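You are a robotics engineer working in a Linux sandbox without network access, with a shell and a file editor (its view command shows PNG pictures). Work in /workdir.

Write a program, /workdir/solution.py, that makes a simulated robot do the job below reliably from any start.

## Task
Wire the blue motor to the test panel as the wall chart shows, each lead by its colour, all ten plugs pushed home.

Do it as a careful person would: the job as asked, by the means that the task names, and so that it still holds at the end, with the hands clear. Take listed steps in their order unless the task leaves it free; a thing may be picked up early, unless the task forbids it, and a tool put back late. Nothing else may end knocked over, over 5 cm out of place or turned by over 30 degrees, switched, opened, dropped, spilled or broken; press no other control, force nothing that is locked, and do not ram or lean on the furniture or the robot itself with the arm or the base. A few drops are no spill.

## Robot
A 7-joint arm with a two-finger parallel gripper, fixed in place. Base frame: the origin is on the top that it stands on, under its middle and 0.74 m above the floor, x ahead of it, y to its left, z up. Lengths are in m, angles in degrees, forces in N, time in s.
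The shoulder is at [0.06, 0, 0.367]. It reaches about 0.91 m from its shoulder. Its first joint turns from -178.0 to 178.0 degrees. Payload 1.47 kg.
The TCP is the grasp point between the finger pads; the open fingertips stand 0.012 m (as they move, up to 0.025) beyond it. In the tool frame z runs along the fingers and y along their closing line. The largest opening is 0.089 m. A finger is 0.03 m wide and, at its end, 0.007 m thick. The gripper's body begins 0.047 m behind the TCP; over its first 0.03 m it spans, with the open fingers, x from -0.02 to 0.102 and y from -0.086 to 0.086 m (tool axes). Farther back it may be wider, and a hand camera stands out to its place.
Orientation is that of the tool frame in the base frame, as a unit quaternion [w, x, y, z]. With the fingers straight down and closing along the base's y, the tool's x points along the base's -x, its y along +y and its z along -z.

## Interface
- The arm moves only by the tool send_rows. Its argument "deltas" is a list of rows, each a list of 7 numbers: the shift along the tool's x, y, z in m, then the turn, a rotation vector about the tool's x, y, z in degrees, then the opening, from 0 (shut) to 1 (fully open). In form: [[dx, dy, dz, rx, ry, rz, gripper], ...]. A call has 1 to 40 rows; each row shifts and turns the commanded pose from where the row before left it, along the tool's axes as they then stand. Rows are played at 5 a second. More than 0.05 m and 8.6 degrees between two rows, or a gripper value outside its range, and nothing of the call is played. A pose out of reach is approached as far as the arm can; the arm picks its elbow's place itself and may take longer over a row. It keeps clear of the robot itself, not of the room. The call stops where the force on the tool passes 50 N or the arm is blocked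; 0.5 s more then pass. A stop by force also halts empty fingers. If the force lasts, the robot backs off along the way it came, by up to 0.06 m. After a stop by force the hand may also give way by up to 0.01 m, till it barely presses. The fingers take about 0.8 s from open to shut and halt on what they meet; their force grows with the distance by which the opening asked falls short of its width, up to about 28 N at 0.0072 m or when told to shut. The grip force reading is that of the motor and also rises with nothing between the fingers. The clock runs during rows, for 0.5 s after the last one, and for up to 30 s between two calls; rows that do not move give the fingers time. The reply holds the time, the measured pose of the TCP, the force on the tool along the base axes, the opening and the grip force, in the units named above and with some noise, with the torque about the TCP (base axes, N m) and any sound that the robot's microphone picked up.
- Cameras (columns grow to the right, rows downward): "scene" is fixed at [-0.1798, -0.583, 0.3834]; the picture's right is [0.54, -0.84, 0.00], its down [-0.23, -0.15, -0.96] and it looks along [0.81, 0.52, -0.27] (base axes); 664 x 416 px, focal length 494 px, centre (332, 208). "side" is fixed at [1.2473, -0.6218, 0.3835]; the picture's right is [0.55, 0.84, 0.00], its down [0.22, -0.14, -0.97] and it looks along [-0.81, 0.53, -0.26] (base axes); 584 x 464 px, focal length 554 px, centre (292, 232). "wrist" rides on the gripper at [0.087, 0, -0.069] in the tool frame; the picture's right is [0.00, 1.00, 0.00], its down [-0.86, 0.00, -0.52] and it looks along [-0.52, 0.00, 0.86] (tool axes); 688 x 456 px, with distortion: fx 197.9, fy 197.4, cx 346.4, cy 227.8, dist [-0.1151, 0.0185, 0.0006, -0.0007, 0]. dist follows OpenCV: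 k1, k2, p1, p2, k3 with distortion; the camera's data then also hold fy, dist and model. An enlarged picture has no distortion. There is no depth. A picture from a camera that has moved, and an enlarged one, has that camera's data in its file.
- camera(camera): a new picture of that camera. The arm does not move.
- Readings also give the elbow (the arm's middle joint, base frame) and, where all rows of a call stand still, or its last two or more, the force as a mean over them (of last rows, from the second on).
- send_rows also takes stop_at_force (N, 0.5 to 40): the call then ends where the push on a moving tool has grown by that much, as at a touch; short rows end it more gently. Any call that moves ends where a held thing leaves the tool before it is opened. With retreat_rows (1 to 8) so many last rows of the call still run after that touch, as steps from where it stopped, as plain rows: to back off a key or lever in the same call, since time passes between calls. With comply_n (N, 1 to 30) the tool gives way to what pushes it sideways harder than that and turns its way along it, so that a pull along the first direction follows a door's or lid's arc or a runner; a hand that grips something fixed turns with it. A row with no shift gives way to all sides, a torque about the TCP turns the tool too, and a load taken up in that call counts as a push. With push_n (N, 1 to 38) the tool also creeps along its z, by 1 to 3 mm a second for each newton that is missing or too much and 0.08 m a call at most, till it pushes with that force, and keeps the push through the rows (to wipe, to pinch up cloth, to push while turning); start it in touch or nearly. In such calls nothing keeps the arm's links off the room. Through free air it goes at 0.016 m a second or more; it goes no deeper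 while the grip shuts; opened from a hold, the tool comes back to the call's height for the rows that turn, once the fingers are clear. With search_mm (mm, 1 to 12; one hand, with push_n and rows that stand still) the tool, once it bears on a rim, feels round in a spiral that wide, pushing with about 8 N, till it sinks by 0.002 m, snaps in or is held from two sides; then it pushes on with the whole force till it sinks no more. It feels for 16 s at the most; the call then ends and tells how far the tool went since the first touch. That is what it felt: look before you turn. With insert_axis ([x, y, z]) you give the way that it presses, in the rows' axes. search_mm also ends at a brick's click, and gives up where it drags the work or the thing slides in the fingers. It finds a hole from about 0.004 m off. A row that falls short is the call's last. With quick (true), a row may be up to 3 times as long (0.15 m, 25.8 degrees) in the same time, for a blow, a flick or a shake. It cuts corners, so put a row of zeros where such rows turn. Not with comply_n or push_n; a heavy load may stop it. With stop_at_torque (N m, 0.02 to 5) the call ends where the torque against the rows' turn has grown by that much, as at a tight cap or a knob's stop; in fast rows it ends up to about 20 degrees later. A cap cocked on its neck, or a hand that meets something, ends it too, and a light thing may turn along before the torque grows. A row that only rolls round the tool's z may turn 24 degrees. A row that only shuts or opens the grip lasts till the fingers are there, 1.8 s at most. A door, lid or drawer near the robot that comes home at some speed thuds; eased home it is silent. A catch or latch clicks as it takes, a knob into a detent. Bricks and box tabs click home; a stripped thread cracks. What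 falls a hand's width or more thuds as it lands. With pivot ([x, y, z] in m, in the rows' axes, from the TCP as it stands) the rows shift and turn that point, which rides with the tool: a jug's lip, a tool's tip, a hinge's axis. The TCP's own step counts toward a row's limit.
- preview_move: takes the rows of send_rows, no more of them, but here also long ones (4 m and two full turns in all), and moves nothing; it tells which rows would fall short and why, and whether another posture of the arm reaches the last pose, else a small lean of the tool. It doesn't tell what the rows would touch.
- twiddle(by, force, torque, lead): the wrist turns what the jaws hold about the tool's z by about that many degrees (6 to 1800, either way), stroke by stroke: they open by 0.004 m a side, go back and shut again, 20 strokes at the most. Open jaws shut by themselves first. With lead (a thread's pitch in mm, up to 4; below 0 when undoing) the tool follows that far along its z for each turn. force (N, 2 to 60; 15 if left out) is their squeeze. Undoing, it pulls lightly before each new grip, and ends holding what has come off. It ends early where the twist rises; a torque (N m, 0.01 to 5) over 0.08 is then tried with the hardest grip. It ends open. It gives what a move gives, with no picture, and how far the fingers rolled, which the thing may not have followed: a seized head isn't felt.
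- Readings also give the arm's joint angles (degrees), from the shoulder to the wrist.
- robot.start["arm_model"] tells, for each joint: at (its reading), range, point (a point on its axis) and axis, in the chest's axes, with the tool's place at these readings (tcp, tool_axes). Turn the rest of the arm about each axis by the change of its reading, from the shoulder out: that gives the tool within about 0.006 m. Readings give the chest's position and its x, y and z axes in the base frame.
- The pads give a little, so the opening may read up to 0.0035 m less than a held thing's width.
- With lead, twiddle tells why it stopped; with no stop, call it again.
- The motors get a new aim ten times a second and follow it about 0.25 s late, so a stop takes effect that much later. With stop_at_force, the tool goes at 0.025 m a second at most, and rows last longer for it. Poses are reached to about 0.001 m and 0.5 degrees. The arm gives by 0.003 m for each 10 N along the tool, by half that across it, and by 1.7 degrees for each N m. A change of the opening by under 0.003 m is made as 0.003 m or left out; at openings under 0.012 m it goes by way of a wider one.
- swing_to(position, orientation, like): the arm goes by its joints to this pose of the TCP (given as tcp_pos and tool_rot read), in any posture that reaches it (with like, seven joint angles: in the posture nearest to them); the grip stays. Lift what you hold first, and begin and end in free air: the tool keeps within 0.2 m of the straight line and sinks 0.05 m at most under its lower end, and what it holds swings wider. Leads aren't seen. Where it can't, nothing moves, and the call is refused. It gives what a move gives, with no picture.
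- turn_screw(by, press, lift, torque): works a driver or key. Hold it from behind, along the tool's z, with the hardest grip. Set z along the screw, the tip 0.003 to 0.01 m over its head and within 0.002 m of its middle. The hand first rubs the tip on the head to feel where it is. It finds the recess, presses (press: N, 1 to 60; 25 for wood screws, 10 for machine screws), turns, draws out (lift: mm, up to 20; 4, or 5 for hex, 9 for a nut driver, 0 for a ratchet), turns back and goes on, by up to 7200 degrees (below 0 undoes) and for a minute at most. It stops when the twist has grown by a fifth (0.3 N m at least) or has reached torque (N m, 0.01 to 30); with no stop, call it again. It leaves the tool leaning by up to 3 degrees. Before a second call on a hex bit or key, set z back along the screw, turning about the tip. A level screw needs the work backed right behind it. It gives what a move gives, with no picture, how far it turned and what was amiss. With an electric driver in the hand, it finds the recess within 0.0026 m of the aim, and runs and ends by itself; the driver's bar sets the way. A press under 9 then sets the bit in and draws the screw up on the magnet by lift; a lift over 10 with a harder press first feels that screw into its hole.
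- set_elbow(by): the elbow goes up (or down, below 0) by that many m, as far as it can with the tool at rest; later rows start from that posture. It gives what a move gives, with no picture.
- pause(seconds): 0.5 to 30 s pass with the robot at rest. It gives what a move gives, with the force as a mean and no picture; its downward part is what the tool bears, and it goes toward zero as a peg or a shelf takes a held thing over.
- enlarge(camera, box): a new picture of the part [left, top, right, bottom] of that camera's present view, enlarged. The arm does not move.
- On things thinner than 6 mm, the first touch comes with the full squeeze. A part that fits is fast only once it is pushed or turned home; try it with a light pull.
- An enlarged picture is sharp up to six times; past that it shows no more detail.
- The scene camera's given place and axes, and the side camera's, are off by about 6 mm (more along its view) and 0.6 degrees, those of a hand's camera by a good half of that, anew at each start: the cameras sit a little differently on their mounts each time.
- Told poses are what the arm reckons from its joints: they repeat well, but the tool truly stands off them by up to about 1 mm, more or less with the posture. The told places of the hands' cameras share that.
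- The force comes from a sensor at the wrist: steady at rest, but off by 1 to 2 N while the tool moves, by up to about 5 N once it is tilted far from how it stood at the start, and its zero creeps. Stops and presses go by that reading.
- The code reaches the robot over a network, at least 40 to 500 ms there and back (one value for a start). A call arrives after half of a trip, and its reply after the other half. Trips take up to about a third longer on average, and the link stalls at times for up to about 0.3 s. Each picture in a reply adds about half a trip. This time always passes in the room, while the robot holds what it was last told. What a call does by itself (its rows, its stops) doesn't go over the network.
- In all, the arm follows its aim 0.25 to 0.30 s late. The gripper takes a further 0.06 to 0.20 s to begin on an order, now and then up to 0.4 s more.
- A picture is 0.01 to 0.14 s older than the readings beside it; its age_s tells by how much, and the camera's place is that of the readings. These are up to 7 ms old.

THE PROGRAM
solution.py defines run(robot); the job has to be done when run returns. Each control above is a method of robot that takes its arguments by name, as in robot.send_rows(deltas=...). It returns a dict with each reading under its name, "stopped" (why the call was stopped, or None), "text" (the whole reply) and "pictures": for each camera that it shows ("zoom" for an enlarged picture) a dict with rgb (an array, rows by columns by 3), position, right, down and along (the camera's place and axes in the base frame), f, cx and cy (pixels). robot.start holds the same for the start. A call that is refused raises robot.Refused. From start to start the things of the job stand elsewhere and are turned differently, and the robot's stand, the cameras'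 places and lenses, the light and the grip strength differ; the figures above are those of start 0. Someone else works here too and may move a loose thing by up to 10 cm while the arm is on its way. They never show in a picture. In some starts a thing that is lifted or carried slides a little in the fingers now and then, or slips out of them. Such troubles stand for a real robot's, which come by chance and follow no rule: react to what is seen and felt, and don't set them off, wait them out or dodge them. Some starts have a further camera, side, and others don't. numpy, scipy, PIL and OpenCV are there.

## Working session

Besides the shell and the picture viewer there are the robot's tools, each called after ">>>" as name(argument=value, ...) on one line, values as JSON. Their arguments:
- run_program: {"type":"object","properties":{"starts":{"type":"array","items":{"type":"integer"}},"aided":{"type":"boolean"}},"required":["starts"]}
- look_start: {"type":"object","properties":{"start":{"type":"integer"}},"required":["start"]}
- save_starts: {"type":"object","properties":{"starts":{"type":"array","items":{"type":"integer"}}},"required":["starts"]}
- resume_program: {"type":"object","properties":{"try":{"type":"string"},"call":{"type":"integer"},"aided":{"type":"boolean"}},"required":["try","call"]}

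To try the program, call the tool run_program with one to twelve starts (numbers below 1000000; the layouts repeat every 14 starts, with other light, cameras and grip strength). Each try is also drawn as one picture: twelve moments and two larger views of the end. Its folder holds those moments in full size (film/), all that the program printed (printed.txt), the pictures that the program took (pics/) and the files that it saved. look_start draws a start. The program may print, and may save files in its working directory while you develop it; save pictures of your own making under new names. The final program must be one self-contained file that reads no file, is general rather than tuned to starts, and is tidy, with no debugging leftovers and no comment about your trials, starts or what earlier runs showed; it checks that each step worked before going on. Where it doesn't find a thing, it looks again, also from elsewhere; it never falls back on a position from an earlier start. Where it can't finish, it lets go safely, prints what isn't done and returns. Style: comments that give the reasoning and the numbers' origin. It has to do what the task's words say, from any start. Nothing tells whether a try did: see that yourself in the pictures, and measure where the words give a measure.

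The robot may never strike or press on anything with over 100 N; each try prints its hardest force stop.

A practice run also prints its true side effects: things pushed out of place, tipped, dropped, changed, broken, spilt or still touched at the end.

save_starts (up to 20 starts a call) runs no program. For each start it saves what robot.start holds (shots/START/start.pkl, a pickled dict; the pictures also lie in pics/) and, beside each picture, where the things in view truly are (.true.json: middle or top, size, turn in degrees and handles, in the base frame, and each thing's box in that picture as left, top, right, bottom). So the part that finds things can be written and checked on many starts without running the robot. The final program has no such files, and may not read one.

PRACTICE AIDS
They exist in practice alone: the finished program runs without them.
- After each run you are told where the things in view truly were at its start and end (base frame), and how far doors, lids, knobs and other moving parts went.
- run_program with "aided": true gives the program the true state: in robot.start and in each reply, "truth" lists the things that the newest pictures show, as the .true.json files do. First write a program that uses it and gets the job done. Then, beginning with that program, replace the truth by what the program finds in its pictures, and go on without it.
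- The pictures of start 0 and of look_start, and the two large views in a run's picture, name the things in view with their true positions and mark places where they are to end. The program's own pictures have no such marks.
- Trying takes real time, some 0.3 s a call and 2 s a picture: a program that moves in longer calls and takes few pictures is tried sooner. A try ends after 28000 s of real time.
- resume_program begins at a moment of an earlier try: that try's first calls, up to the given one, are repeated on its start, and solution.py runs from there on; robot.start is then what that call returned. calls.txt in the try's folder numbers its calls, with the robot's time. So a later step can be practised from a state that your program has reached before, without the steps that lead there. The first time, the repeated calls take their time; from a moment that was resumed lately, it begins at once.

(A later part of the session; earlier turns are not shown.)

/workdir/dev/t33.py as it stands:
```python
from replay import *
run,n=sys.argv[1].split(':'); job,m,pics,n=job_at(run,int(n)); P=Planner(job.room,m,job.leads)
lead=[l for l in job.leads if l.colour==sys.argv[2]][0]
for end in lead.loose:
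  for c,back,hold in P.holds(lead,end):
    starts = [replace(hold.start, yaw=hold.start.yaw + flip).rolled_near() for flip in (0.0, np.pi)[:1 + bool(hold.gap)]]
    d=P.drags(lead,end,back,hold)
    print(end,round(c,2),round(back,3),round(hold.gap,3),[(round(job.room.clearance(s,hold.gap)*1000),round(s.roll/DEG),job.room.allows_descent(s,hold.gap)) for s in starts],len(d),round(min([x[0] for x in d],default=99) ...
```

>>> run_program(starts=[28,29,30,31,32,47,35,37,38,39,40,41])

```text
start 28: the program ran to its end; ended at 809 s after 414 calls; force stops 0; side effects: none; picture: runs/019_start28/film.png
truly, at the start (base frame, m): red test lead middle [0.574, -0.255, 0.003]; red plug middle [0.343, -0.266, 0.006], turned -88.0 degrees; red plug middle [0.805, -0.252, 0.006], turned -99.0 degrees; black test lead middle [0.504, -0.243, 0.005]; black plug middle [0.273, -0.239, 0.006], turned 90.0 degrees; black plug middle [0.733, -0.269, 0.006], turned -91.0 degrees; yellow test lead middle [0.584, -0.173, 0.003]; yellow plug middle [0.352, -0.157, 0.006], turned -105.0 degrees; yellow plug middle [0.814, -0.177, 0.006], turned -150.0 degrees; blue test lead middle [0.473, -0.173, 0.004]; blue plug middle [0.244, -0.191, 0.006], turned 92.0 degrees; blue plug middle [0.699, -0.13, 0.006], turned -79.0 degrees; green test lead middle [0.618, -0.063, 0.003]; green plug middle [0.386, -0.038, 0.006], turned -153.0 degrees; green plug middle [0.85, -0.087, 0.006], turned -116.0 degrees; grey test panel middle [0.35, 0.065, 0.07], turned -2.0 degrees
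truly, at the end (base frame, m): red test lead middle [0.446, -0.131, 0.036]; red plug middle [0.347, -0.022, 0.062], turned 22.0 degrees; red plug middle [0.587, -0.02, 0.062], turned 88.0 degrees; black test lead middle [0.492, -0.141, 0.03]; black plug middle [0.415, -0.024, 0.062], turned -2.0 degrees; black plug middle [0.617, -0.036, 0.062], turned -28.0 degrees; yellow test lead middle [0.415, -0.115, 0.038]; yellow plug middle [0.279, -0.02, 0.062], turned -1.0 degrees; yellow plug middle [0.557, -0.004, 0.062], turned -36.0 degrees; blue test lead middle [0.494, -0.14, 0.029]; blue plug middle [0.381, -0.023, 0.062], turned 59.0 degrees; blue plug middle [0.647, -0.051, 0.062], turned -61.0 degrees; green test lead middle [0.439, -0.1, 0.029]; green plug middle [0.313, -0.021, 0.062], turned 178.0 degrees; green plug middle [0.527, 0.011, 0.062], turned -27.0 degrees; grey test panel middle [0.35, 0.065, 0.07], turned -2.0 degrees
All ten plugs are home.

start 29: the program ran to its end; ended at 782 s after 472 calls; force stops 0; side effects: none; picture: runs/019_start29/film.png
truly, at the start (base frame, m): red test lead middle [0.42, 0.154, 0.003]; red plug middle [0.647, 0.19, 0.006], turned -101.0 degrees; red plug middle [0.193, 0.115, 0.006], turned 98.0 degrees; black test lead middle [0.562, 0.147, 0.004]; black plug middle [0.793, 0.153, 0.006], turned 76.0 degrees; black plug middle [0.33, 0.157, 0.007], turned -166.0 degrees; yellow test lead middle [0.515, 0.111, 0.003]; yellow plug middle [0.746, 0.119, 0.006], turned 61.0 degrees; yellow plug middle [0.3, 0.045, 0.006], turned 104.0 degrees; blue test lead middle [0.652, 0.064, 0.003]; blue plug middle [0.885, 0.053, 0.006], turned -4.0 degrees; blue plug middle [0.42, 0.075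, 0.006], turned 57.0 degrees; green test lead middle [0.425, 0.009, 0.003]; green plug middle [0.655, 0.047, 0.006], turned 42.0 degrees; green plug middle [0.195, -0.03, 0.006], turned 79.0 degrees; rewound blue motor middle [0.44, -0.118, 0.07], turned 178.0 degrees
truly, at the end (base frame, m): red test lead middle [0.553, 0.086, 0.04]; red plug middle [0.706, -0.02, 0.062], turned 149.0 degrees; red plug middle [0.444, -0.02, 0.062], turned -3.0 degrees; black test lead middle [0.53, 0.082, 0.04]; black plug middle [0.641, -0.042, 0.062], turned -157.0 degrees; black plug middle [0.41, -0.019, 0.062], turned 63.0 degrees; yellow test lead middle [0.597, 0.087, 0.044]; yellow plug middle [0.77, 0.002, 0.062], turned -160.0 degrees; yellow plug middle [0.478, -0.022, 0.062], turned 161.0 degrees; blue test lead middle [0.527, 0.071, 0.029]; blue plug middle [0.674, -0.031, 0.062], turned -161.0 degrees; blue plug middle [0.376, -0.017, 0.062], turned 177.0 degrees; green test lead middle [0.59, 0.078, 0.037]; green plug middle [0.738, -0.009, 0.062], turned -154.0 degrees; green plug middle [0.512, -0.023, 0.062], turned 178.0 degrees; rewound blue motor middle [0.441, -0.119, 0.07], turned 178.0 degrees
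All ten plugs are home.

start 30: the program ran to its end; ended at 749 s after 452 calls; force stops 0; side effects: none; picture: runs/019_start30/film.png
truly, at the start (base frame, m): red test lead middle [0.334, -0.502, 0.003]; red plug middle [0.16, -0.347, 0.006], turned -180.0 degrees; red plug middle [0.508, -0.656, 0.006], turned -161.0 degrees; black test lead middle [0.259, -0.389, 0.003]; black plug middle [0.093, -0.226, 0.006], turned -161.0 degrees; black plug middle [0.424, -0.553, 0.006], turned -173.0 degrees; yellow test lead middle [0.372, -0.368, 0.004]; yellow plug middle [0.163, -0.266, 0.006], turned 62.0 degrees; yellow plug middle [0.554, -0.507, 0.006], turned -140.0 degrees; blue test lead middle [0.3, -0.288, 0.003]; blue plug middle [0.109, -0.155, 0.006], turned 143.0 degrees; blue plug middle [0.491, -0.421, 0.006], turned -156.0 degrees; green test lead middle [0.39, -0.399, 0.003]; green plug middle [0.218, -0.245, 0.006], turned -131.0 degrees; green plug middle [0.564, -0.552, 0.006], turned -133.0 degrees
truly, at the end (base frame, m): red test lead middle [0.316, -0.383, 0.036]; red plug middle [0.267, -0.225, 0.062], turned 42.0 degrees; red plug middle [0.493, -0.379, 0.062], turned -142.0 degrees; black test lead middle [0.353, -0.417, 0.029]; black plug middle [0.321, -0.266, 0.062], turned -24.0 degrees; black plug middle [0.519, -0.401, 0.062], turned 176.0 degrees; yellow test lead middle [0.283, -0.344, 0.039]; yellow plug middle [0.213, -0.184, 0.062], turned -38.0 degrees; yellow plug middle [0.468, -0.356, 0.062], turned -41.0 degrees; blue test lead middle [0.364, -0.407, 0.03]; blue plug middle [0.294, -0.246, 0.062], turned -37.0 degrees; blue plug middle [0.544, -0.424, 0.062], turned -64.0 degrees;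 green test lead middle [0.278, -0.357, 0.033]; green plug middle [0.24, -0.204, 0.062], turned 66.0 degrees; green plug middle [0.443, -0.334, 0.062], turned 139.0 degrees; grey test panel middle [0.32, -0.156, 0.07], turned -37.0 degrees
All ten plugs are home.

start 31: the program ran to its end; ended at 852 s after 464 calls; force stops 0; side effects: none; picture: runs/019_start31/film.png
truly, at the start (base frame, m): red test lead middle [0.644, -0.147, 0.003]; red plug middle [0.411, -0.136, 0.006], turned -141.0 degrees; red plug middle [0.876, -0.157, 0.006], turned -122.0 degrees; black test lead middle [0.503, -0.103, 0.003]; black plug middle [0.273, -0.095, 0.006], turned -86.0 degrees; black plug middle [0.735, -0.125, 0.006], turned 76.0 degrees; yellow test lead middle [0.592, -0.051, 0.004]; yellow plug middle [0.362, -0.072, 0.006], turned -90.0 degrees; yellow plug middle [0.824, -0.041, 0.006], turned -164.0 degrees; blue test lead middle [0.51, -0.068, 0.004]; blue plug middle [0.291, -0.14, 0.006], turned 93.0 degrees; blue plug middle [0.74, -0.033, 0.006], turned -78.0 degrees; green test lead middle [0.642, 0.012, 0.003]; green plug middle [0.411, -0.014, 0.006], turned -141.0 degrees; green plug middle [0.874, 0.039, 0.006], turned -104.0 degrees; grey test panel middle [0.402, 0.119, 0.07], turned 8.0 degrees
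truly, at the end (base frame, m): red test lead middle [0.553, -0.073, 0.031]; red plug middle [0.414, 0.033, 0.062], turned 30.0 degrees; red plug middle [0.681, 0.027, 0.062], turned 82.0 degrees; black test lead middle [0.598, -0.069, 0.029]; black plug middle [0.482, 0.042, 0.062], turned 80.0 degrees; black plug middle [0.715, 0.032, 0.062], turned -92.0 degrees; yellow test lead middle [0.516, -0.057, 0.03]; yellow plug middle [0.347, 0.023, 0.062], turned 9.0 degrees; yellow plug middle [0.647, 0.023, 0.062], turned -25.0 degrees; blue test lead middle [0.589, -0.043, 0.031]; blue plug middle [0.448, 0.037, 0.062], turned 142.0 degrees; blue plug middle [0.748, 0.036, 0.062], turned -173.0 degrees; green test lead middle [0.53, -0.068, 0.031]; green plug middle [0.381, 0.028, 0.062], turned 39.0 degrees; green plug middle [0.613, 0.019, 0.062], turned 6.0 degrees; rewound blue motor middle [0.668, 0.126, 0.07], turned 7.0 degrees
All ten plugs are home.

start 32: the program ran to its end; ended at 742 s after 451 calls; force stops 0; side effects: none; picture: runs/019_start32/film.png
truly, at the start (base frame, m): red test lead middle [0.501, 0.375, 0.003]; red plug middle [0.342, 0.205, 0.006], turned -92.0 degrees; red plug middle [0.66, 0.545, 0.006], turned -73.0 degrees; black test lead middle [0.283, 0.309, 0.004]; black plug middle [0.163, 0.116, 0.007], turned -45.0 degrees; black plug middle [0.384, 0.517, 0.006], turned 144.0 degrees; yellow test lead middle [0.46, 0.417, 0.003]; yellow plug middle [0.288, 0.26, 0.006], turned -77.0 degrees; yellow plug middle [0.632, 0.574, 0.006], turned -112.0 degrees; blue test lead middle [0.344, 0.366, 0.004]; blue plug middle [0.168, 0.215, 0.006], turned -77.0 degrees; blue plug middle [0.519, 0.519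, 0.006], turned -53.0 degrees; green test lead middle [0.388, 0.464, 0.003]; green plug middle [0.218, 0.308, 0.006], turned -40.0 degrees; green plug middle [0.562, 0.618, 0.006], turned -48.0 degrees; grey test panel middle [0.147, 0.445, 0.07], turned 37.0 degrees
truly, at the end (base frame, m): red test lead middle [0.35, 0.389, 0.038]; red plug middle [0.199, 0.377, 0.062], turned 56.0 degrees; red plug middle [0.373, 0.571, 0.062], turned 103.0 degrees; black test lead middle [0.372, 0.408, 0.031]; black plug middle [0.253, 0.418, 0.062], turned -143.0 degrees; black plug middle [0.402, 0.588, 0.062], turned 30.0 degrees; yellow test lead middle [0.309, 0.367, 0.045]; yellow plug middle [0.146, 0.336, 0.062], turned 154.0 degrees; yellow plug middle [0.344, 0.554, 0.062], turned -5.0 degrees; blue test lead middle [0.386, 0.423, 0.033]; blue plug middle [0.227, 0.398, 0.062], turned 84.0 degrees; blue plug middle [0.431, 0.605, 0.062], turned 30.0 degrees; green test lead middle [0.326, 0.382, 0.031]; green plug middle [0.172, 0.356, 0.062], turned 58.0 degrees; green plug middle [0.314, 0.537, 0.062], turned -9.0 degrees; grey test panel middle [0.147, 0.446, 0.07], turned 37.0 degrees
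All ten plugs are home.

start 47: the program ran to its end; ended at 744 s after 406 calls; force stops 0; side effects: none; picture: runs/019_start47/film.png
truly, at the start (base frame, m): red test lead middle [0.5, 0.349, 0.003]; red plug middle [0.329, 0.191, 0.006], turned 165.0 degrees; red plug middle [0.672, 0.506, 0.006], turned -90.0 degrees; black test lead middle [0.394, 0.281, 0.003]; black plug middle [0.236, 0.11, 0.006], turned -70.0 degrees; black plug middle [0.553, 0.452, 0.006], turned -80.0 degrees; yellow test lead middle [0.475, 0.43, 0.003]; yellow plug middle [0.316, 0.259, 0.006], turned -71.0 degrees; yellow plug middle [0.634, 0.6, 0.006], turned -104.0 degrees; blue test lead middle [0.316, 0.331, 0.003]; blue plug middle [0.161, 0.158, 0.006], turned -134.0 degrees; blue plug middle [0.471, 0.505, 0.006], turned -72.0 degrees; green test lead middle [0.343, 0.421, 0.003]; green plug middle [0.181, 0.253, 0.006], turned -101.0 degrees; green plug middle [0.505, 0.589, 0.006], turned -64.0 degrees; grey test panel middle [0.124, 0.364, 0.07], turned 38.0 degrees
truly, at the end (base frame, m): red test lead middle [0.35, 0.331, 0.039]; red plug middle [0.185, 0.313, 0.062], turned 65.0 degrees; red plug middle [0.366, 0.502, 0.062], turned 162.0 degrees; black test lead middle [0.387, 0.365, 0.034]; black plug middle [0.232, 0.362, 0.062], turned -150.0 degrees; black plug middle [0.391, 0.526, 0.062], turned -13.0 degrees; yellow test lead middle [0.316, 0.316, 0.038]; yellow plug middle [0.137, 0.265, 0.062], turned 46.0 degrees; yellow plug middle [0.342, 0.478, 0.062], turned 2.0 degrees; blue test lead middle [0.377, 0.372, 0.04]; blue plug middle [0.208, 0.337, 0.062], turned 46.0 degrees; blue plug middle [0.415, 0.55, 0.062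], turned 29.0 degrees; green test lead middle [0.319, 0.296, 0.034]; green plug middle [0.161, 0.289, 0.062], turned 45.0 degrees; green plug middle [0.318, 0.455, 0.062], turned 40.0 degrees; grey test panel middle [0.123, 0.375, 0.07], turned 45.0 degrees
All ten plugs are home.

start 35: the program ran to its end; ended at 685 s after 414 calls; force stops 0; side effects: none; picture: runs/019_start35/film.png
truly, at the start (base frame, m): red test lead middle [0.286, -0.498, 0.003]; red plug middle [0.113, -0.343, 0.006], turned 180.0 degrees; red plug middle [0.46, -0.654, 0.006], turned -161.0 degrees; black test lead middle [0.22, -0.395, 0.003]; black plug middle [0.05, -0.236, 0.006], turned -160.0 degrees; black plug middle [0.39, -0.554, 0.006], turned -171.0 degrees; yellow test lead middle [0.363, -0.459, 0.003]; yellow plug middle [0.196, -0.297, 0.006], turned -162.0 degrees; yellow plug middle [0.531, -0.621, 0.006], turned 165.0 degrees; blue test lead middle [0.311, -0.325, 0.003]; blue plug middle [0.154, -0.152, 0.006], turned 130.0 degrees; blue plug middle [0.468, -0.497, 0.006], turned -168.0 degrees; green test lead middle [0.391, -0.377, 0.003]; green plug middle [0.246, -0.194, 0.006], turned 161.0 degrees; green plug middle [0.536, -0.559, 0.006], turned -162.0 degrees; grey test panel middle [0.384, -0.152, 0.07], turned -51.0 degrees
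truly, at the end (base frame, m): red test lead middle [0.314, -0.371, 0.035]; red plug middle [0.317, -0.207, 0.062], turned -61.0 degrees; red plug middle [0.477, -0.401, 0.062], turned -158.0 degrees; black test lead middle [0.331, -0.407, 0.032]; black plug middle [0.36, -0.26, 0.062], turned -44.0 degrees; black plug middle [0.491, -0.432, 0.062], turned -114.0 degrees; yellow test lead middle [0.29, -0.328, 0.041]; yellow plug middle [0.274, -0.155, 0.062], turned -50.0 degrees; yellow plug middle [0.463, -0.37, 0.062], turned -72.0 degrees; blue test lead middle [0.337, -0.405, 0.032]; blue plug middle [0.339, -0.234, 0.062], turned -50.0 degrees; blue plug middle [0.506, -0.463, 0.062], turned -65.0 degrees; green test lead middle [0.291, -0.335, 0.033]; green plug middle [0.295, -0.181, 0.062], turned -51.0 degrees; green plug middle [0.448, -0.339, 0.062], turned -70.0 degrees; grey test panel middle [0.384, -0.152, 0.07], turned -51.0 degrees
All ten plugs are home.

start 37: the program ran to its end; ended at 608 s after 325 calls; force stops 0; side effects: none; picture: runs/019_start37/film.png
truly, at the start (base frame, m): red test lead middle [0.301, -0.521, 0.003]; red plug middle [0.138, -0.355, 0.006], turned 176.0 degrees; red plug middle [0.465, -0.687, 0.006], turned -165.0 degrees; black test lead middle [0.239, -0.387, 0.003]; black plug middle [0.072, -0.224, 0.006], turned 172.0 degrees; black plug middle [0.39, -0.563, 0.006], turned 152.0 degrees; yellow test lead middle [0.351, -0.472, 0.003]; yellow plug middle [0.192, -0.302, 0.006], turned -170.0 degrees; yellow plug middle [0.509, -0.643, 0.006], turned 153.0 degrees; blue test lead middle [0.353, -0.353, 0.003]; blue plug middle [0.22, -0.162, 0.006], turned 73.0 degrees;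 blue plug middle [0.487, -0.544, 0.006], turned -170.0 degrees; green test lead middle [0.479, -0.388, 0.003]; green plug middle [0.308, -0.231, 0.006], turned 145.0 degrees; green plug middle [0.663, -0.531, 0.006], turned -165.0 degrees; grey test panel middle [0.37, -0.148, 0.07], turned -45.0 degrees
truly, at the end (base frame, m): red test lead middle [0.308, -0.372, 0.034]; red plug middle [0.308, -0.209, 0.062], turned 56.0 degrees; red plug middle [0.478, -0.403, 0.062], turned -25.0 degrees; black test lead middle [0.338, -0.412, 0.03]; black plug middle [0.356, -0.257, 0.062], turned -32.0 degrees; black plug middle [0.495, -0.433, 0.062], turned -153.0 degrees; yellow test lead middle [0.289, -0.337, 0.036]; yellow plug middle [0.26, -0.161, 0.062], turned -44.0 degrees; yellow plug middle [0.46, -0.374, 0.062], turned -74.0 degrees; blue test lead middle [0.345, -0.41, 0.031]; blue plug middle [0.332, -0.233, 0.062], turned -44.0 degrees; blue plug middle [0.513, -0.462, 0.062], turned -83.0 degrees; green test lead middle [0.479, -0.388, 0.003]; green plug middle [0.308, -0.231, 0.006], turned 145.0 degrees; green plug middle [0.663, -0.531, 0.006], turned -165.0 degrees; grey test panel middle [0.37, -0.148, 0.07], turned -45.0 degrees
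Not done: the green plug at the panel, the green plug at the motor.

start 38: the program ran to its end; ended at 807 s after 404 calls; force stops 0; side effects: none; picture: runs/019_start38/film.png
truly, at the start (base frame, m): red test lead middle [0.453, 0.177, 0.003]; red plug middle [0.686, 0.178, 0.006], turned 42.0 degrees; red plug middle [0.22, 0.177, 0.006], turned 60.0 degrees; black test lead middle [0.632, 0.091, 0.003]; black plug middle [0.856, 0.031, 0.006], turned 72.0 degrees; black plug middle [0.409, 0.153, 0.006], turned -105.0 degrees; yellow test lead middle [0.452, 0.131, 0.003]; yellow plug middle [0.685, 0.124, 0.006], turned 19.0 degrees; yellow plug middle [0.219, 0.14, 0.006], turned 27.0 degrees; blue test lead middle [0.63, 0.098, 0.004]; blue plug middle [0.86, 0.133, 0.006], turned 86.0 degrees; blue plug middle [0.4, 0.083, 0.006], turned -90.0 degrees; green test lead middle [0.431, -0.027, 0.003]; green plug middle [0.661, 0.009, 0.006], turned 42.0 degrees; green plug middle [0.201, -0.065, 0.006], turned 79.0 degrees; rewound blue motor middle [0.428, -0.129, 0.07], turned 168.0 degrees
truly, at the end (base frame, m): red test lead middle [0.574, 0.054, 0.035]; red plug middle [0.714, -0.065, 0.062], turned 90.0 degrees; red plug middle [0.448, -0.032, 0.062], turned -164.0 degrees; black test lead middle [0.544, 0.056, 0.029]; black plug middle [0.647, -0.076, 0.062], turned -148.0 degrees; black plug middle [0.415, -0.025, 0.062], turned 74.0 degrees; yellow test lead middle [0.626, 0.051, 0.034]; yellow plug middle [0.781, -0.053, 0.062], turned -170.0 degrees; yellow plug middle [0.481, -0.039, 0.062], turned 26.0 degrees; blue test lead middle [0.54, 0.052, 0.031]; blue plug middle [0.681, -0.071, 0.062], turned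 -20.0 degrees; blue plug middle [0.382, -0.017, 0.062], turned 10.0 degrees; green test lead middle [0.608, 0.048, 0.029]; green plug middle [0.748, -0.059, 0.062], turned -150.0 degrees; green plug middle [0.514, -0.047, 0.062], turned 167.0 degrees; rewound blue motor middle [0.428, -0.129, 0.07], turned 168.0 degrees
All ten plugs are home.

start 39: the program ran to its end; ended at 986 s after 531 calls; force stops 0; side effects: none; picture: runs/019_start39/film.png
truly, at the start (base frame, m): red test lead middle [0.624, -0.24, 0.003]; red plug middle [0.392, -0.247, 0.006], turned -137.0 degrees; red plug middle [0.857, -0.233, 0.006], turned -118.0 degrees; black test lead middle [0.437, -0.196, 0.003]; black plug middle [0.204, -0.189, 0.006], turned -118.0 degrees; black plug middle [0.67, -0.204, 0.006], turned -130.0 degrees; yellow test lead middle [0.658, -0.098, 0.003]; yellow plug middle [0.441, -0.039, 0.006], turned -101.0 degrees; yellow plug middle [0.871, -0.157, 0.006], turned -92.0 degrees; blue test lead middle [0.479, -0.152, 0.003]; blue plug middle [0.246, -0.153, 0.006], turned 170.0 degrees; blue plug middle [0.712, -0.152, 0.006], turned -112.0 degrees; green test lead middle [0.562, -0.1, 0.004]; green plug middle [0.332, -0.066, 0.006], turned -172.0 degrees; green plug middle [0.793, -0.122, 0.006], turned -82.0 degrees; grey test panel middle [0.408, 0.102, 0.07], turned 0.0 degrees
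truly, at the end (base frame, m): red test lead middle [0.53, -0.124, 0.038]; red plug middle [0.409, 0.015, 0.062], turned 47.0 degrees; red plug middle [0.669, -0.058, 0.062], turned 116.0 degrees; black test lead middle [0.579, -0.127, 0.032]; black plug middle [0.477, 0.015, 0.062], turned 21.0 degrees; black plug middle [0.703, -0.058, 0.062], turned -85.0 degrees; yellow test lead middle [0.482, -0.097, 0.026]; yellow plug middle [0.341, 0.014, 0.062], turned -180.0 degrees; yellow plug middle [0.635, -0.058, 0.062], turned 0.0 degrees; blue test lead middle [0.579, -0.114, 0.041]; blue plug middle [0.443, 0.015, 0.062], turned 7.0 degrees; blue plug middle [0.737, -0.057, 0.062], turned -24.0 degrees; green test lead middle [0.509, -0.113, 0.031]; green plug middle [0.375, 0.014, 0.062], turned 0.0 degrees; green plug middle [0.602, -0.058, 0.062], turned -6.0 degrees; rewound blue motor middle [0.668, 0.041, 0.07], turned 0.0 degrees
All ten plugs are home.

start 40: the program ran to its end; ended at 742 s after 416 calls; force stops 0; side effects: none; picture: runs/019_start40/film.png
truly, at the start (base frame, m): red test lead middle [0.499, 0.269, 0.003]; red plug middle [0.342, 0.096, 0.006], turned -91.0 degrees; red plug middle [0.655, 0.442, 0.006], turned -72.0 degrees; black test lead middle [0.414, 0.298, 0.004]; black plug middle [0.243, 0.14, 0.006], turned -85.0 degrees; black plug middle [0.567, 0.472, 0.007], turned 59.0 degrees; yellow test lead middle [0.512, 0.391, 0.003]; yellow plug middle [0.329, 0.246, 0.006], turned -79.0 degrees; yellow plug middle [0.694, 0.536, 0.006], turned -150.0 degrees; blue test lead middle [0.333, 0.383, 0.003]; blue plug middle [0.186, 0.202, 0.006], turned -131.0 degrees; blue plug middle [0.48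, 0.564, 0.006], turned -70.0 degrees; green test lead middle [0.37, 0.508, 0.003]; green plug middle [0.217, 0.332, 0.006], turned -98.0 degrees; green plug middle [0.523, 0.684, 0.006], turned -61.0 degrees; grey test panel middle [0.13, 0.461, 0.07], turned 51.0 degrees
truly, at the end (base frame, m): red test lead middle [0.372, 0.399, 0.037]; red plug middle [0.197, 0.406, 0.062], turned 5.0 degrees; red plug middle [0.398, 0.552, 0.062], turned -103.0 degrees; black test lead middle [0.408, 0.435, 0.036]; black plug middle [0.24, 0.459, 0.062], turned 68.0 degrees; black plug middle [0.422, 0.576, 0.062], turned -124.0 degrees; yellow test lead middle [0.337, 0.369, 0.038]; yellow plug middle [0.155, 0.353, 0.062], turned 148.0 degrees; yellow plug middle [0.373, 0.528, 0.062], turned -76.0 degrees; blue test lead middle [0.404, 0.443, 0.038]; blue plug middle [0.219, 0.432, 0.062], turned 51.0 degrees; blue plug middle [0.446, 0.6, 0.062], turned 24.0 degrees; green test lead middle [0.34, 0.36, 0.029]; green plug middle [0.176, 0.379, 0.062], turned 63.0 degrees; green plug middle [0.349, 0.504, 0.062], turned 44.0 degrees; rewound blue motor middle [0.327, 0.622, 0.07], turned 45.0 degrees
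All ten plugs are home.

start 41: the program ran to its end; ended at 963 s after 559 calls; force stops 0; side effects: none; picture: runs/019_start41/film.png
truly, at the start (base frame, m): red test lead middle [0.46, 0.181, 0.003]; red plug middle [0.292, 0.019, 0.006], turned -95.0 degrees; red plug middle [0.628, 0.342, 0.006], turned -76.0 degrees; black test lead middle [0.422, 0.207, 0.003]; black plug middle [0.258, 0.041, 0.006], turned -71.0 degrees; black plug middle [0.587, 0.372, 0.006], turned -83.0 degrees; yellow test lead middle [0.461, 0.299, 0.003]; yellow plug middle [0.31, 0.121, 0.006], turned -68.0 degrees; yellow plug middle [0.612, 0.476, 0.006], turned -102.0 degrees; blue test lead middle [0.359, 0.253, 0.003]; blue plug middle [0.201, 0.082, 0.006], turned -134.0 degrees; blue plug middle [0.517, 0.425, 0.006], turned -73.0 degrees; green test lead middle [0.412, 0.346, 0.003]; green plug middle [0.254, 0.174, 0.006], turned -100.0 degrees; green plug middle [0.568, 0.518, 0.006], turned -63.0 degrees; grey test panel middle [0.209, 0.331, 0.07], turned 44.0 degrees
truly, at the end (base frame, m): red test lead middle [0.434, 0.279, 0.034]; red plug middle [0.269, 0.268, 0.062], turned 59.0 degrees; red plug middle [0.456, 0.444, 0.062], turned 48.0 degrees; black test lead middle [0.468, 0.31, 0.029]; black plug middle [0.318, 0.315, 0.062], turned 58.0 degrees; black plug middle [0.479, 0.469, 0.062], turned 47.0 degrees; yellow test lead middle [0.397, 0.258, 0.029]; yellow plug middle [0.22, 0.221, 0.062], turned 44.0 degrees; yellow plug middle [0.433, 0.419, 0.062], turned -85.0 degrees; blue test lead middle [0.445, 0.325, 0.031]; blue plug middle [0.294, 0.291, 0.062], turned 44.0 degrees; blue plug middle [0.501, 0.494,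 0.062], turned -132.0 degrees; green test lead middle [0.414, 0.268, 0.033]; green plug middle [0.245, 0.244, 0.062], turned 44.0 degrees; green plug middle [0.41, 0.394, 0.062], turned -124.0 degrees; grey test panel middle [0.209, 0.331, 0.07], turned 44.0 degrees
All ten plugs are home.
```

```bash
cd /workdir && cp -r src dev/src_v4
grep -v "letters\|step\|ring\|\] in \|push\|picked" runs/019_start37/log.txt | cut -c1-170; ls runs/019_start37/state*; cat dev/show.py | head -40
```

```text
[19 t22] order ['green', 'blue', 'yellow', 'black', 'red']
[19 t22] yellow Drag plug [ 0.194 -0.302] [-0.021  0.077] -18 
[36 t63] the blue plug at the motor Pick
[66 t118] miss [-0.0003  0.0317  0.0008]
[71 t129] blue Drag RAKE [ 0.262 -0.218] [-0.035 -0.035] 0 
[83 t157] the blue plug at the panel Pick
[111 t206] miss [-0.0004  0.0305  0.0002]
[116 t216] the yellow plug at the motor Pick
[145 t271] miss [-0.      0.031   0.0003]
[150 t281] the yellow plug at the panel Pick
[174 t324] miss [-0.0003  0.0301 -0.0002]
[179 t335] the black plug at the motor Pick
[210 t388] miss [-0.0003  0.0304  0.0001]
[215 t399] the black plug at the panel Pick
[245 t456] miss [-0.0008  0.0313 -0.0001]
[250 t467] the red plug at the panel Pick
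[278 t521] miss [-0.0004  0.0305 -0.    ]
[283 t532] the red plug at the motor Pick
[311 t583] miss [0.0002 0.0309 0.0002]
runs/019_start37/state0019.pkl
runs/019_start37/state0036.pkl
runs/019_start37/state0071.pkl
runs/019_start37/state0083.pkl
runs/019_start37/state0116.pkl
runs/019_start37/state0150.pkl
runs/019_start37/state0179.pkl
runs/019_start37/state0215.pkl
runs/019_start37/state0250.pkl
runs/019_start37/state0283.pkl
runs/019_start37/state0316.pkl
runs/019_start37/state0319.pkl
runs/019_start37/state0322.pkl
from common import *
# show.py cols width run:n,n,n ...
ims=[]
for a in sys.argv[3:]:
    run,ns=a.split(':')
    for n in ns.split(','):
        ims.append(label(look(run,int(n)).rgb,f'{run[4:]} {n}'))
tile(ims,int(sys.argv[1]),int(sys.argv[2]))
```

```bash
cd /workdir && for s in 28 29 30 31 32 47 35 37 38 39 40 41; do f=runs/019_start$s/log.txt; echo "$s: drags $(grep -c Drag $f) picks $(grep -c Pick $f) troubles $(grep -c TROUBLE $f) snaps $(grep -c snap runs/019_start$s/trace.txt) in $(grep -c '\] in ' $f) boot $(grep -c boot $f) reloc $(grep -c relocated $f) caught $(grep -c caught $f) snag $(grep -c snagged $f) thud $(grep -c thud runs/019_start$s/trace.txt) | $(grep miss $f | sed 's/.*miss//' | tr -d '[]' | awk '{printf "%.1f/%.1f ", $1*1000,$3*1000}')"; done; grep -h TROUBLE runs/019*/log.txt | sed 's/.*TROUBLE//' | sort | uniq -c; grep -h inspect runs/019*/log.txt | sed 's/.*inspect//' | tr -d "'" | paste - - | cut -c1-170
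```

```text
28: drags 4 picks 10 troubles 0 snaps 10 in 10 boot 0 reloc 0 caught 0 snag 0 thud 0 | -1.4/-0.1 -1.1/0.5 -0.9/-0.4 -1.4/-0.2 -0.8/0.2 -1.0/-0.5 -1.1/0.2 -1.2/0.9 -1.3/0.8 -1.0/0.3 
29: drags 4 picks 12 troubles 2 snaps 10 in 11 boot 1 reloc 0 caught 1 snag 0 thud 0 | 0.3/0.6 1.2/-0.2 0.6/-0.6 0.8/-0.7 0.8/-0.2 0.5/-0.2 0.7/-0.6 0.7/-0.2 0.8/-0.5 
30: drags 6 picks 10 troubles 0 snaps 10 in 10 boot 0 reloc 0 caught 0 snag 0 thud 0 | -0.3/0.4 -0.5/1.1 -0.5/1.3 -0.3/0.3 -0.6/0.9 -0.1/0.1 -0.1/-0.2 0.1/1.1 -0.1/-0.3 -0.2/0.4 
31: drags 6 picks 10 troubles 0 snaps 10 in 12 boot 0 reloc 0 caught 0 snag 0 thud 0 | -0.7/0.2 -1.1/-0.4 -0.9/0.6 -0.9/-0.3 -0.7/0.1 -0.8/0.2 -0.5/-0.4 -1.1/-0.3 -0.8/-0.0 -0.9/1.4 
32: drags 3 picks 12 troubles 2 snaps 10 in 12 boot 1 reloc 0 caught 0 snag 0 thud 0 | -0.1/-0.5 0.0/0.4 0.3/-0.4 -0.1/0.9 0.3/0.9 0.1/1.2 -0.0/-0.3 -0.0/-0.0 0.1/0.6 
47: drags 3 picks 10 troubles 0 snaps 10 in 10 boot 0 reloc 1 caught 0 snag 0 thud 0 | 0.7/-0.0 0.3/-0.9 0.6/-0.2 0.7/0.7 0.5/-0.4 0.4/-0.3 0.5/0.1 0.1/-0.2 0.4/-0.3 0.5/-1.1 
35: drags 3 picks 10 troubles 0 snaps 10 in 11 boot 0 reloc 0 caught 0 snag 0 thud 0 | -1.8/0.6 -2.0/0.9 -1.5/0.7 -2.1/-0.1 -1.6/-0.3 -2.0/0.1 -1.7/0.4 -2.3/-0.3 -2.0/0.4 -2.2/0.0 
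37: drags 2 picks 8 troubles 0 snaps 8 in 8 boot 0 reloc 0 caught 0 snag 0 thud 0 | -0.3/0.8 -0.4/0.2 -0.0/0.3 -0.3/-0.2 -0.3/0.1 -0.8/-0.1 -0.4/-0.0 0.2/0.2 
38: drags 3 picks 10 troubles 0 snaps 10 in 10 boot 0 reloc 0 caught 0 snag 0 thud 0 | -0.2/0.0 0.0/-0.1 0.2/-0.0 0.4/1.1 0.3/0.6 0.3/-0.1 0.6/0.7 0.2/1.6 0.5/0.3 0.2/1.1 
39: drags 7 picks 11 troubles 3 snaps 10 in 21 boot 0 reloc 0 caught 0 snag 0 thud 0 | 0.0/0.0 0.3/0.7 0.5/-0.2 0.4/0.0 0.3/-0.7 0.3/0.3 0.4/-0.3 0.4/0.1 0.6/-0.2 -0.1/0.4 
40: drags 4 picks 10 troubles 2 snaps 10 in 10 boot 0 reloc 0 caught 0 snag 0 thud 0 | 1.1/-0.1 0.7/0.0 0.9/0.3 0.7/0.9 0.9/1.3 1.1/0.5 0.6/-0.6 0.9/-0.4 0.4/2.1 1.1/-0.2 
41: drags 10 picks 12 troubles 3 snaps 10 in 10 boot 0 reloc 0 caught 0 snag 0 thud 0 | 0.7/-0.3 1.0/-0.6 1.1/-0.3 1.2/0.2 1.1/-1.1 0.8/-1.2 0.9/-0.2 1.2/0.1 1.3/-0.4 0.8/0.7 
      2  the black plug can't be taken as it lies
      7  the fingers came down on something
      2  the green plug can't be taken as it lies
      1  the yellow plug at the panel did not get into its socket
 panel {green: 2.0, blue: 2.5, yellow: 2.0, black: 1.0, red: 2.0}	 motor {green: 1.0, blue: 1.5, yellow: 1.5, black: 0.5, red: 1.0}
 motor {green: 9.5, blue: None, yellow: None, black: None, red: None}	 motor {green: 0.5, blue: None, yellow: None, black: None, red: None}
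 panel {green: 2.0, blue: 2.5, yellow: 1.5, black: 1.0, red: 2.0}	 motor {green: 0.5, blue: 1.0, yellow: 1.0, black: 1.0, red: 1.0}
 panel {blue: 2.0, yellow: 2.0, green: 2.0, black: 1.0, red: 1.5}	 motor {blue: 1.5, yellow: 1.0, green: 1.0, black: 0.5, red: 1.0}
 panel {green: 2.0, yellow: 1.5, blue: 2.0, black: 0.5, red: 1.5}	 motor {green: 1.0, yellow: 1.0, blue: 1.0, black: 0.0, red: 1.0}
 panel {green: 1.5, black: 6.5, blue: None, yellow: None, red: None}	 panel {green: 1.5, black: -1.0, blue: None, yellow: None, red: None}
 panel {green: 1.5, black: -0.5, blue: 1.0, yellow: 1.5, red: 1.0}	 motor {green: 1.0, black: 0.0, blue: 1.5, yellow: 1.5, red: 1.0}
 panel {green: 1.5, blue: 1.5, yellow: 1.5, black: 0.5, red: 1.5}	 motor {green: 1.0, blue: 1.0, yellow: 1.0, black: 0.5, red: 1.0}
 panel {green: 2.0, black: 0.5, blue: 2.0, yellow: 2.0, red: 2.0}	 motor {green: 1.0, black: -0.5, blue: 1.0, yellow: 1.0, red: 1.0}
 panel {yellow: 2.0, green: 1.5, blue: 2.0, black: 1.0, red: 1.5}	 motor {yellow: 1.0, green: 1.0, blue: 1.0, black: 0.5, red: 1.0}
 panel {green: 1.5, blue: 2.0, black: 0.5, yellow: 1.5, red: 1.5}	 motor {green: 1.5, blue: 1.0, black: 1.0, yellow: 1.5, red: 1.0}
 panel {green: 2.0, blue: 2.5, yellow: 2.0, black: 1.0, red: 2.0}	 motor {green: 1.0, blue: 1.0, yellow: 1.0, black: -0.0, red: 1.0}
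 panel {green: 1.5, blue: 2.0, yellow: 1.5, black: 1.0, red: 2.0}	 motor {green: 1.0, blue: 1.5, yellow: 1.0, black: 0.5, red: 1.0}
```

```bash
cd /workdir && python3 dev/why.py green 019_start37:19 2>&1 | tail -20; cd dev && python3 t33.py 019_start37:19 green 2>&1 | tail -40; cd ..; python3 dev/replay.py 1 1100 019_start37:19 | tail -3
```

```text
start37 19 the green plug at the panel r0.340 lk0.84 free28 [roll8 clr-37 ik111 bank0 route1] [roll8 clr-37 ik111 bank0 route1] line 98 hind [5.14]
start37 19 the green plug at the motor r0.808 lk0.85 free30 [roll176 clr-25 ik000 bank0 route0] [roll176 clr-25 ik000 bank0 route0] line 98 hind [4.]
    picks [] drag inf
the green plug at the panel 0.44 0.118 0.018 [(-7, -3, False), (-4, 177, False)] 52 8.4
the green plug at the panel 0.84 0.118 0.0 [(5, 89, False)] 6 10.38
the green plug at the panel 0.46 0.128 0.018 [(-15, -2, False), (-5, 178, False)] 52 8.48
the green plug at the panel 0.86 0.128 0.0 [(4, 90, False)] 6 10.38
the green plug at the panel 0.48 0.138 0.018 [(-19, -1, False), (-15, 179, False)] 56 8.56
the green plug at the panel 0.88 0.138 0.0 [(0, 91, False)] 8 10.1
the green plug at the panel 0.5 0.148 0.018 [(-22, 0, False), (-19, 180, False)] 55 8.55
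the green plug at the panel 0.9 0.148 0.0 [(-3, 91, False)] 8 9.87
the green plug at the panel 0.52 0.158 0.018 [(-22, 0, False), (-22, -180, False)] 56 8.52
the green plug at the panel 0.92 0.158 0.0 [(-5, 92, False)] 8 9.75
the green plug at the panel 0.54 0.168 0.018 [(-22, 1, False), (-22, -179, False)] 56 8.54
the green plug at the panel 0.94 0.168 0.0 [(-8, 93, False)] 8 9.73
the green plug at the panel 0.56 0.178 0.018 [(-22, 2, False), (-22, -178, False)] 55 8.63
the green plug at the panel 0.96 0.178 0.0 [(-11, 93, False)] 8 9.71
the green plug at the panel 0.58 0.188 0.018 [(-22, 1, False), (-22, -179, False)] 55 8.81
the green plug at the panel 0.98 0.188 0.0 [(-13, 92, False)] 8 9.69
the green plug at the panel 0.6 0.198 0.018 [(-22, -3, False), (-22, 177, False)] 51 8.86
the green plug at the panel 1.0 0.198 0.0 [(-15, 89, False)] 6 9.66
the green plug at the panel 0.62 0.208 0.018 [(-22, -7, False), (-22, 173, False)] 50 8.71
the green plug at the panel 1.02 0.208 0.0 [(-19, 84, False)] 8 9.52
the green plug at the panel 0.64 0.218 0.018 [(-22, -11, False), (-22, 169, False)] 54 8.71
the green plug at the panel 1.04 0.218 0.0 [(-22, 80, False)] 8 9.61
the green plug at the panel 0.66 0.228 0.018 [(-26, -14, False), (-26, 166, False)] 54 8.81
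the green plug at the panel 1.06 0.228 0.0 [(-22, 78, False)] 8 9.64
the green plug at the motor 0.16 -0.012 0.024 [(-10, 176, False), (27, -4, False)] 294 8.0
the green plug at the motor 0.02 0.002 0.024 [(-23, 176, False), (14, -4, False)] 300 7.99
the green plug at the motor 0.08 0.012 0.024 [(-23, 176, False), (5, -4, False)] 303 7.95
the green plug at the motor 0.18 0.022 0.024 [(-23, 176, False), (-4, -4, False)] 303 7.92
the green plug at the motor 0.3 0.048 0.018 [(-25, 176, False), (-28, -4, False)] 318 7.42
the green plug at the motor 0.7 0.048 0.0 [(-19, 87, False)] 6 9.86
the green plug at the motor 0.58 0.188 0.018 [(-46, 172, False), (-46, -8, False)] 48 9.29
the green plug at the motor 0.98 0.188 0.0 [(-23, 83, False)] 5 9.5
the green plug at the motor 0.6 0.198 0.018 [(-41, 168, False), (-41, -12, False)] 54 8.74
the green plug at the motor 1.0 0.198 0.0 [(-22, 79, False)] 8 9.53
the green plug at the motor 0.62 0.208 0.018 [(-37, 165, False), (-36, -15, False)] 54 8.58
the green plug at the motor 1.02 0.208 0.0 [(-22, 76, False)] 8 9.58
the green plug at the motor 0.64 0.218 0.018 [(-34, 165, False), (-35, -15, False)] 54 8.67
the green plug at the motor 1.04 0.218 0.0 [(-22, 76, False)] 8 9.57
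the green plug at the motor 0.66 0.228 0.018 [(-28, 166, False), (-30, -14, False)] 55 8.63
the green plug at the motor 1.06 0.228 0.0 [(-22, 77, False)] 8 9.56
019_start37 19 gbykr ('drag', 'yellow', 0.013, 0.024, 0.016, -18) 2.7
```

View /workdir/v/a.png

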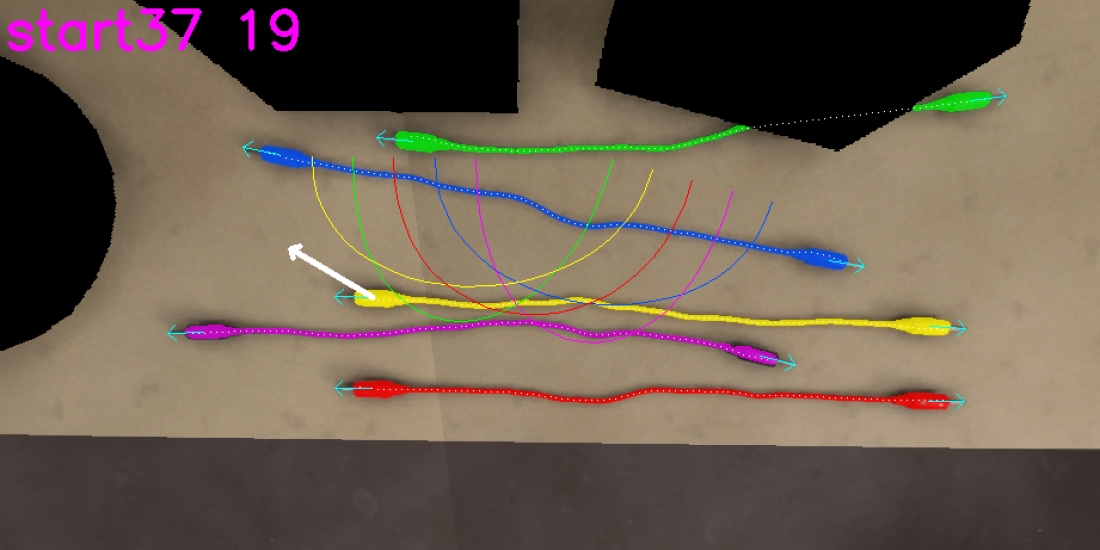

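```bash
cd /workdir && grep -v "letters" runs/019_start29/log.txt | cut -c1-140 | awk '/inspect motor.*9.5/{print NR}' ; grep -v letters runs/019_start29/log.txt | cut -c1-130 | sed -n 1,50p | grep -v "step" ; echo; grep -v letters runs/019_start32/log.txt | cut -c1-130 | grep -B22 -A14 "black': 6.5"; echo;  grep -v "letters\|step" runs/019_start39/log.txt | cut -c1-130 | grep -B16 -A8 "did not get"
```

```text
46
[20 t22] order ['green', 'blue', 'yellow', 'black', 'red']
[20 t22] the green plug at the panel Pick
[24 t31] TROUBLE the green plug can't be taken as it lies
[29 t40] the green plug at the panel Pick
[33 t48] TROUBLE the green plug can't be taken as it lies
[38 t58] green Drag plug [0.634 0.043] [0.043 0.025] -11 
[54 t90] green Drag plug [0.698 0.068] [-0.015  0.026] 3 
[69 t121] the green plug at the panel Pick
[78 t135] picked roll -179 lean 6 bank 0 skew 0 gap 0.0128 lower -0.0003
[83 t146] ring [ 0.0006 -0.      0.0011]
[85 t149] in 0.0061 [ 3.8 -5.3  2.4]
[96 t160] push 3 3.3:4 5.3:4 6.1:5 7.0:7 7.4:9 7.8:11 8.6:13 9.4:15 12.1:14* 12.9:17 12.9:20
[97 t161] miss [0.0003 0.031  0.0006]
[102 t172] green Drag cable [0.455 0.04 ] [0.055 0.095] 0 
[118 t205] green Drag plug [0.386 0.048] [-0.029 -0.008] -7 
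[136 t245] the green plug at the motor Pick
[145 t259] picked roll -20 lean 6 bank 0 skew 0 gap 0.0133 lower -0.0
[150 t273] ring [0.0004 0.     0.0015]
[153 t277] in 0.0028 [ 0.  -1.2 -0.1]
[159 t283] in 0.0075 [ 0.3 -4.5 -2. ]
[171 t296] push 0 0.1:8 0.1:11 0.2:15 0.1:18 0.2:21 0.2:25 0.3:28 0.3:32 1.2:33 3.9:32 6.3:33 18.0:20
[174 t300] caught [ 0.5114 -0.0167  0.1113] [-1.2  0.3 -0.2]
[178 t309] inspect motor {'green': 9.5, 'blue': None, 'yellow': None, 'black': None, 'red': None}
[183 t319] boot 0.0087

[94 t149] miss [0.     0.0305 0.0004]
[99 t160] the black plug at the motor Pick
[103 t169] TROUBLE the black plug can't be taken as it lies
[108 t178] the black plug at the motor Pick
[112 t186] TROUBLE the black plug can't be taken as it lies
[117 t196] black Drag cable [0.22  0.171] [ 0.043 -0.025] 0 
[134 t229] the black plug at the panel Pick
[144 t246] picked roll -3 lean 12 bank 0 skew 0 gap 0.0132 lower -0.0004
[149 t265] ring [-0.0011  0.      0.0011]
[151 t268] in 0.002 [-0.3 -0.9  0.6]
[154 t272] in 0.0079 [ 0.7 -4.  -1.5]
[155 t272]       step 0.1 [ 0.7  9.1 -0.1] [ 0.14 -0.03 -0.01] 360.0 12.0 0
[156 t274]       step -0.0 [ 0.1 11.9 -0.1] [0.2  0.01 0.04] 360.0 12.2 0
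[157 t275]       step 0.0 [ 0.6 16.  -1.1] [ 0.12 -0.04  0.01] 0.0 12.4 0
[158 t276]       step 0.1 [ 1.9 20.8 -2.7] [ 0.24 -0.08 -0.  ] 0.0 12.6 0
[159 t277]       step 0.0 [ 2.4 24.8 -3.6] [ 0.14 -0.03  0.03] 0.0 12.9 0
[160 t278]       step 0.1 [ 0.1 26.9 -1. ] [ 0.11 -0.01  0.04] 0.1 13.0 0
[161 t279]       step 0.1 [ 1.7 30.3 -2.7] [ 0.12 -0.05  0.01] 0.1 13.1 0
[162 t280]       step 0.3 [ 2.1 33.9 -1.8] [ 0.19 -0.09  0.02] 0.1 13.3 0
[163 t281]       step 0.3 [ 0.9 36.8 -1.2] [ 0.15 -0.09  0.07] 0.2 13.5 0
[164 t282]       step 13.6 [-3.7 20.   2.5] [ 0.02 -0.03  0.15] 0.2 13.7 0
[164 t282] push 0 0.1:9 -0.0:12 0.0:16 0.1:21 0.0:25 0.1:27 0.1:30 0.3:34 0.3:37 13.6:20
[169 t292] inspect panel {'green': 1.5, 'black': 6.5, 'blue': None, 'yellow': None, 'red': None}
[174 t302] boot 0.0088
[175 t303]       step 0.0 [ 1.6  4.6 -1.7] [ 0.05 -0.01  0.01] 0.0 0.0 0
[176 t304]       step 0.5 [0.4 6.7 0. ] [ 0.03 -0.06 -0.01] 0.0 0.1 0
[177 t305]       step 1.2 [ 1.4 10.  -0.9] [ 0.07 -0.04 -0.01] 360.0 0.1 0
[178 t306]       step 1.8 [ 0.5 12.3 -1.1] [0.07 0.04 0.02] 360.0 0.2 0
[179 t307]       step 2.6 [ 1.  15.1 -1.7] [ 0.09 -0.02 -0.  ] 0.0 0.3 0
[180 t308]       step 3.5 [-0.6 17.6  1.1] [ 0.16 -0.05  0.04] 0.0 0.4 0
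[181 t309]       step 6.8 [-0.3 15.6  0.1] [ 0.06 -0.05  0.03] 0.1 0.6 1
[182 t310]       step 6.8 [ 0.2 18.8 -0.6] [ 0.15 -0.05  0.03] 0.1 0.7 2
[183 t311]       step 6.9 [-0.2 22.6 -0.9] [ 0.11 -0.03  0.04] 0.1 0.8 3
[183 t311] push 3 0.0:5 0.5:7 1.2:10 1.8:12 2.6:15 3.5:18 6.8:16* 6.8:19 6.9:23
[188 t322] inspect panel {'green': 1.5, 'black': -1.0, 'blue': None, 'yellow': None, 'red': None}
[191 t324] black Drag plug [0.389 0.495] [0.043 0.025] 3 
[208 t358] the black plug at the motor Pick

[20 t27] green Drag plug [ 0.332 -0.065] [ 0.   -0.03] 1 
[36 t63] yellow Drag RAKE [ 0.441 -0.019] [-0.025 -0.043] 0 
[48 t90] the yellow plug at the panel Pick
[57 t107] picked roll -25 lean 6 bank 0 skew 0 gap 0.0128 lower -0.0003
[62 t121] ring [0.0008 0.     0.0014]
[64 t125] in 0.0031 [ 0.5 -0.3 -0.1]
[70 t133] in 0.0025 [-0.  -0.7 -0.1]
[76 t140] in 0.004 [-0.1  0.   0.2]
[82 t148] in 0.0024 [-0.3 -0.8 -0.3]
[88 t155] in 0.0022 [-0.2 -0.6  0. ]
[94 t162] in 0.0023 [ 0.1 -1.   0.2]
[98 t168] in 0.0024 [-0.1 -0.4  0.1]
[103 t174] in 0.0022 [-0.3 -0.5  0.1]
[107 t180] in 0.0023 [-0.2 -0.9  0.1]
[111 t185] in 0.0027 [-0.4 -0.5  0. ]
[114 t189] in 0.0025 [-0.1 -0.7  0. ]
[116 t202] TROUBLE the yellow plug at the panel did not get into its socket
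[121 t216] the yellow plug at the panel Pick
[130 t233] picked roll 3 lean 6 bank 0 skew 0 gap 0.0136 lower -0.0002
[135 t246] ring [ 0.0007 -0.      0.0017]
[140 t254] in 0.0084 [ 1.1 -6.8 -2.1]
[148 t264] push 3 2.8:4 5.1:5 6.2:10 7.0:14 8.0:18 11.0:17* 12.1:21 12.7:27
[149 t265] miss [0.     0.0333 0.    ]
[154 t276] yellow Drag cable [ 0.5   -0.106] [0.   0.05] 0 
[170 t310] yellow Drag plug [ 0.713 -0.138] [-0.069 -0.04 ] 20 
```

```bash
cd /workdir && python3 dev/show.py 3 460 019_start39:62,135 019_start29:150,83 019_start32:149 019_start38:$(grep -m1 "\] ring" runs/019_start38/log.txt | sed 's/\[\([0-9]*\) .*/\1/'); for s in 31 35; do grep -v "letters" runs/019_start$s/log.txt | cut -c1-130 | awk '/\] in /{n++; if(prev ~ /\] in /){print prev; print; c=4; next}} c>0{print; c--} {prev=$0}'; done; grep -A3 "\[159 " runs/019_start29/log.txt | head -0; grep "step" runs/019_start29/log.txt | awk -F'[][ ]+' '$2>159 && $2<172' | cut -c1-120
```

```text
[323 t602] in 0.0025 [ 1.2 -7.6 -2.2]
[327 t608] in 0.0007 [-0.4 -8.1  0.7]
[323 t602] in 0.0025 [ 1.2 -7.6 -2.2]
[332 t614] in 0.0072 [-0.8 -4.3  2. ]
[333 t615]       step 1.5 [-0.5  5.3 -1.5] [0.02 0.07 0.03] 0.0 6.0 0
[334 t617]       step 4.0 [ 0.2  5.3 -1.4] [-0.    0.04  0.02] 0.0 6.0 0
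[335 t618]       step 5.5 [-0.8  6.4 -0.9] [0.02 0.08 0.02] 0.1 6.0 0
[336 t619]       step 6.2 [-1.5  7.8  0.5] [0.02 0.04 0.02] 0.1 6.0 0
[70 t127] in 0.0023 [-0.3 -0.5  0.3]
[76 t133] in 0.0064 [-2.3 -5.3 -1.8]
[77 t134]       step 0.8 [1.9 7.4 1.6] [ 0.04 -0.05  0.  ] 360.0 6.1 0
[78 t135]       step 5.0 [1.8 5.2 0.9] [ 0.06 -0.03  0.02] 360.0 6.1 0
[79 t136]       step 6.3 [1.1 6.4 0.8] [ 0.08 -0.02  0.02] 0.0 6.2 0
[80 t138]       step 7.1 [ 3.2 10.2 -1.1] [ 0.08 -0.03  0.02] 0.0 6.3 0
[160 t284]       step 0.1 [-1.   7.9 -0.1] [ 0.01 -0.   -0.01] 0.0 6.0 0
[161 t285]       step 0.1 [-0.6 10.8  0.3] [ 0.06 -0.01 -0.04] 360.0 6.0 0
[162 t286]       step 0.2 [-1.4 15.   0.2] [ 0.17  0.01 -0.09] 359.9 6.1 0
[163 t287]       step 0.1 [-1.1 18.   0.7] [ 0.09  0.04 -0.1 ] 359.8 6.3 0
[164 t288]       step 0.2 [-0.6 21.2  1.1] [ 0.2   0.02 -0.14] 359.7 6.4 0
[165 t290]       step 0.2 [-3.  24.6 -2.2] [ 0.11  0.06 -0.03] 359.6 6.7 0
[166 t291]       step 0.3 [ 1.6 28.   2.3] [ 0.28 -0.04 -0.23] 359.5 6.8 0
[167 t292]       step 0.3 [-0.6 31.9 -0.4] [ 0.19 -0.   -0.15] 359.2 7.1 0
[168 t293]       step 1.2 [-2.1 32.9 -1. ] [ 0.11  0.01 -0.03] 359.1 7.4 0
[169 t294]       step 3.9 [-1.3 31.9 -0.4] [ 0.04  0.02 -0.06] 359.0 7.5 0
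[170 t295]       step 6.3 [-0.8 33.2 -0.4] [0.14 0.03 0.  ] 358.9 7.5 0
[171 t296]       step 18.0 [ 2.3 20.5  1.9] [ 0.09  0.02 -0.16] 359.0 7.7 0
```

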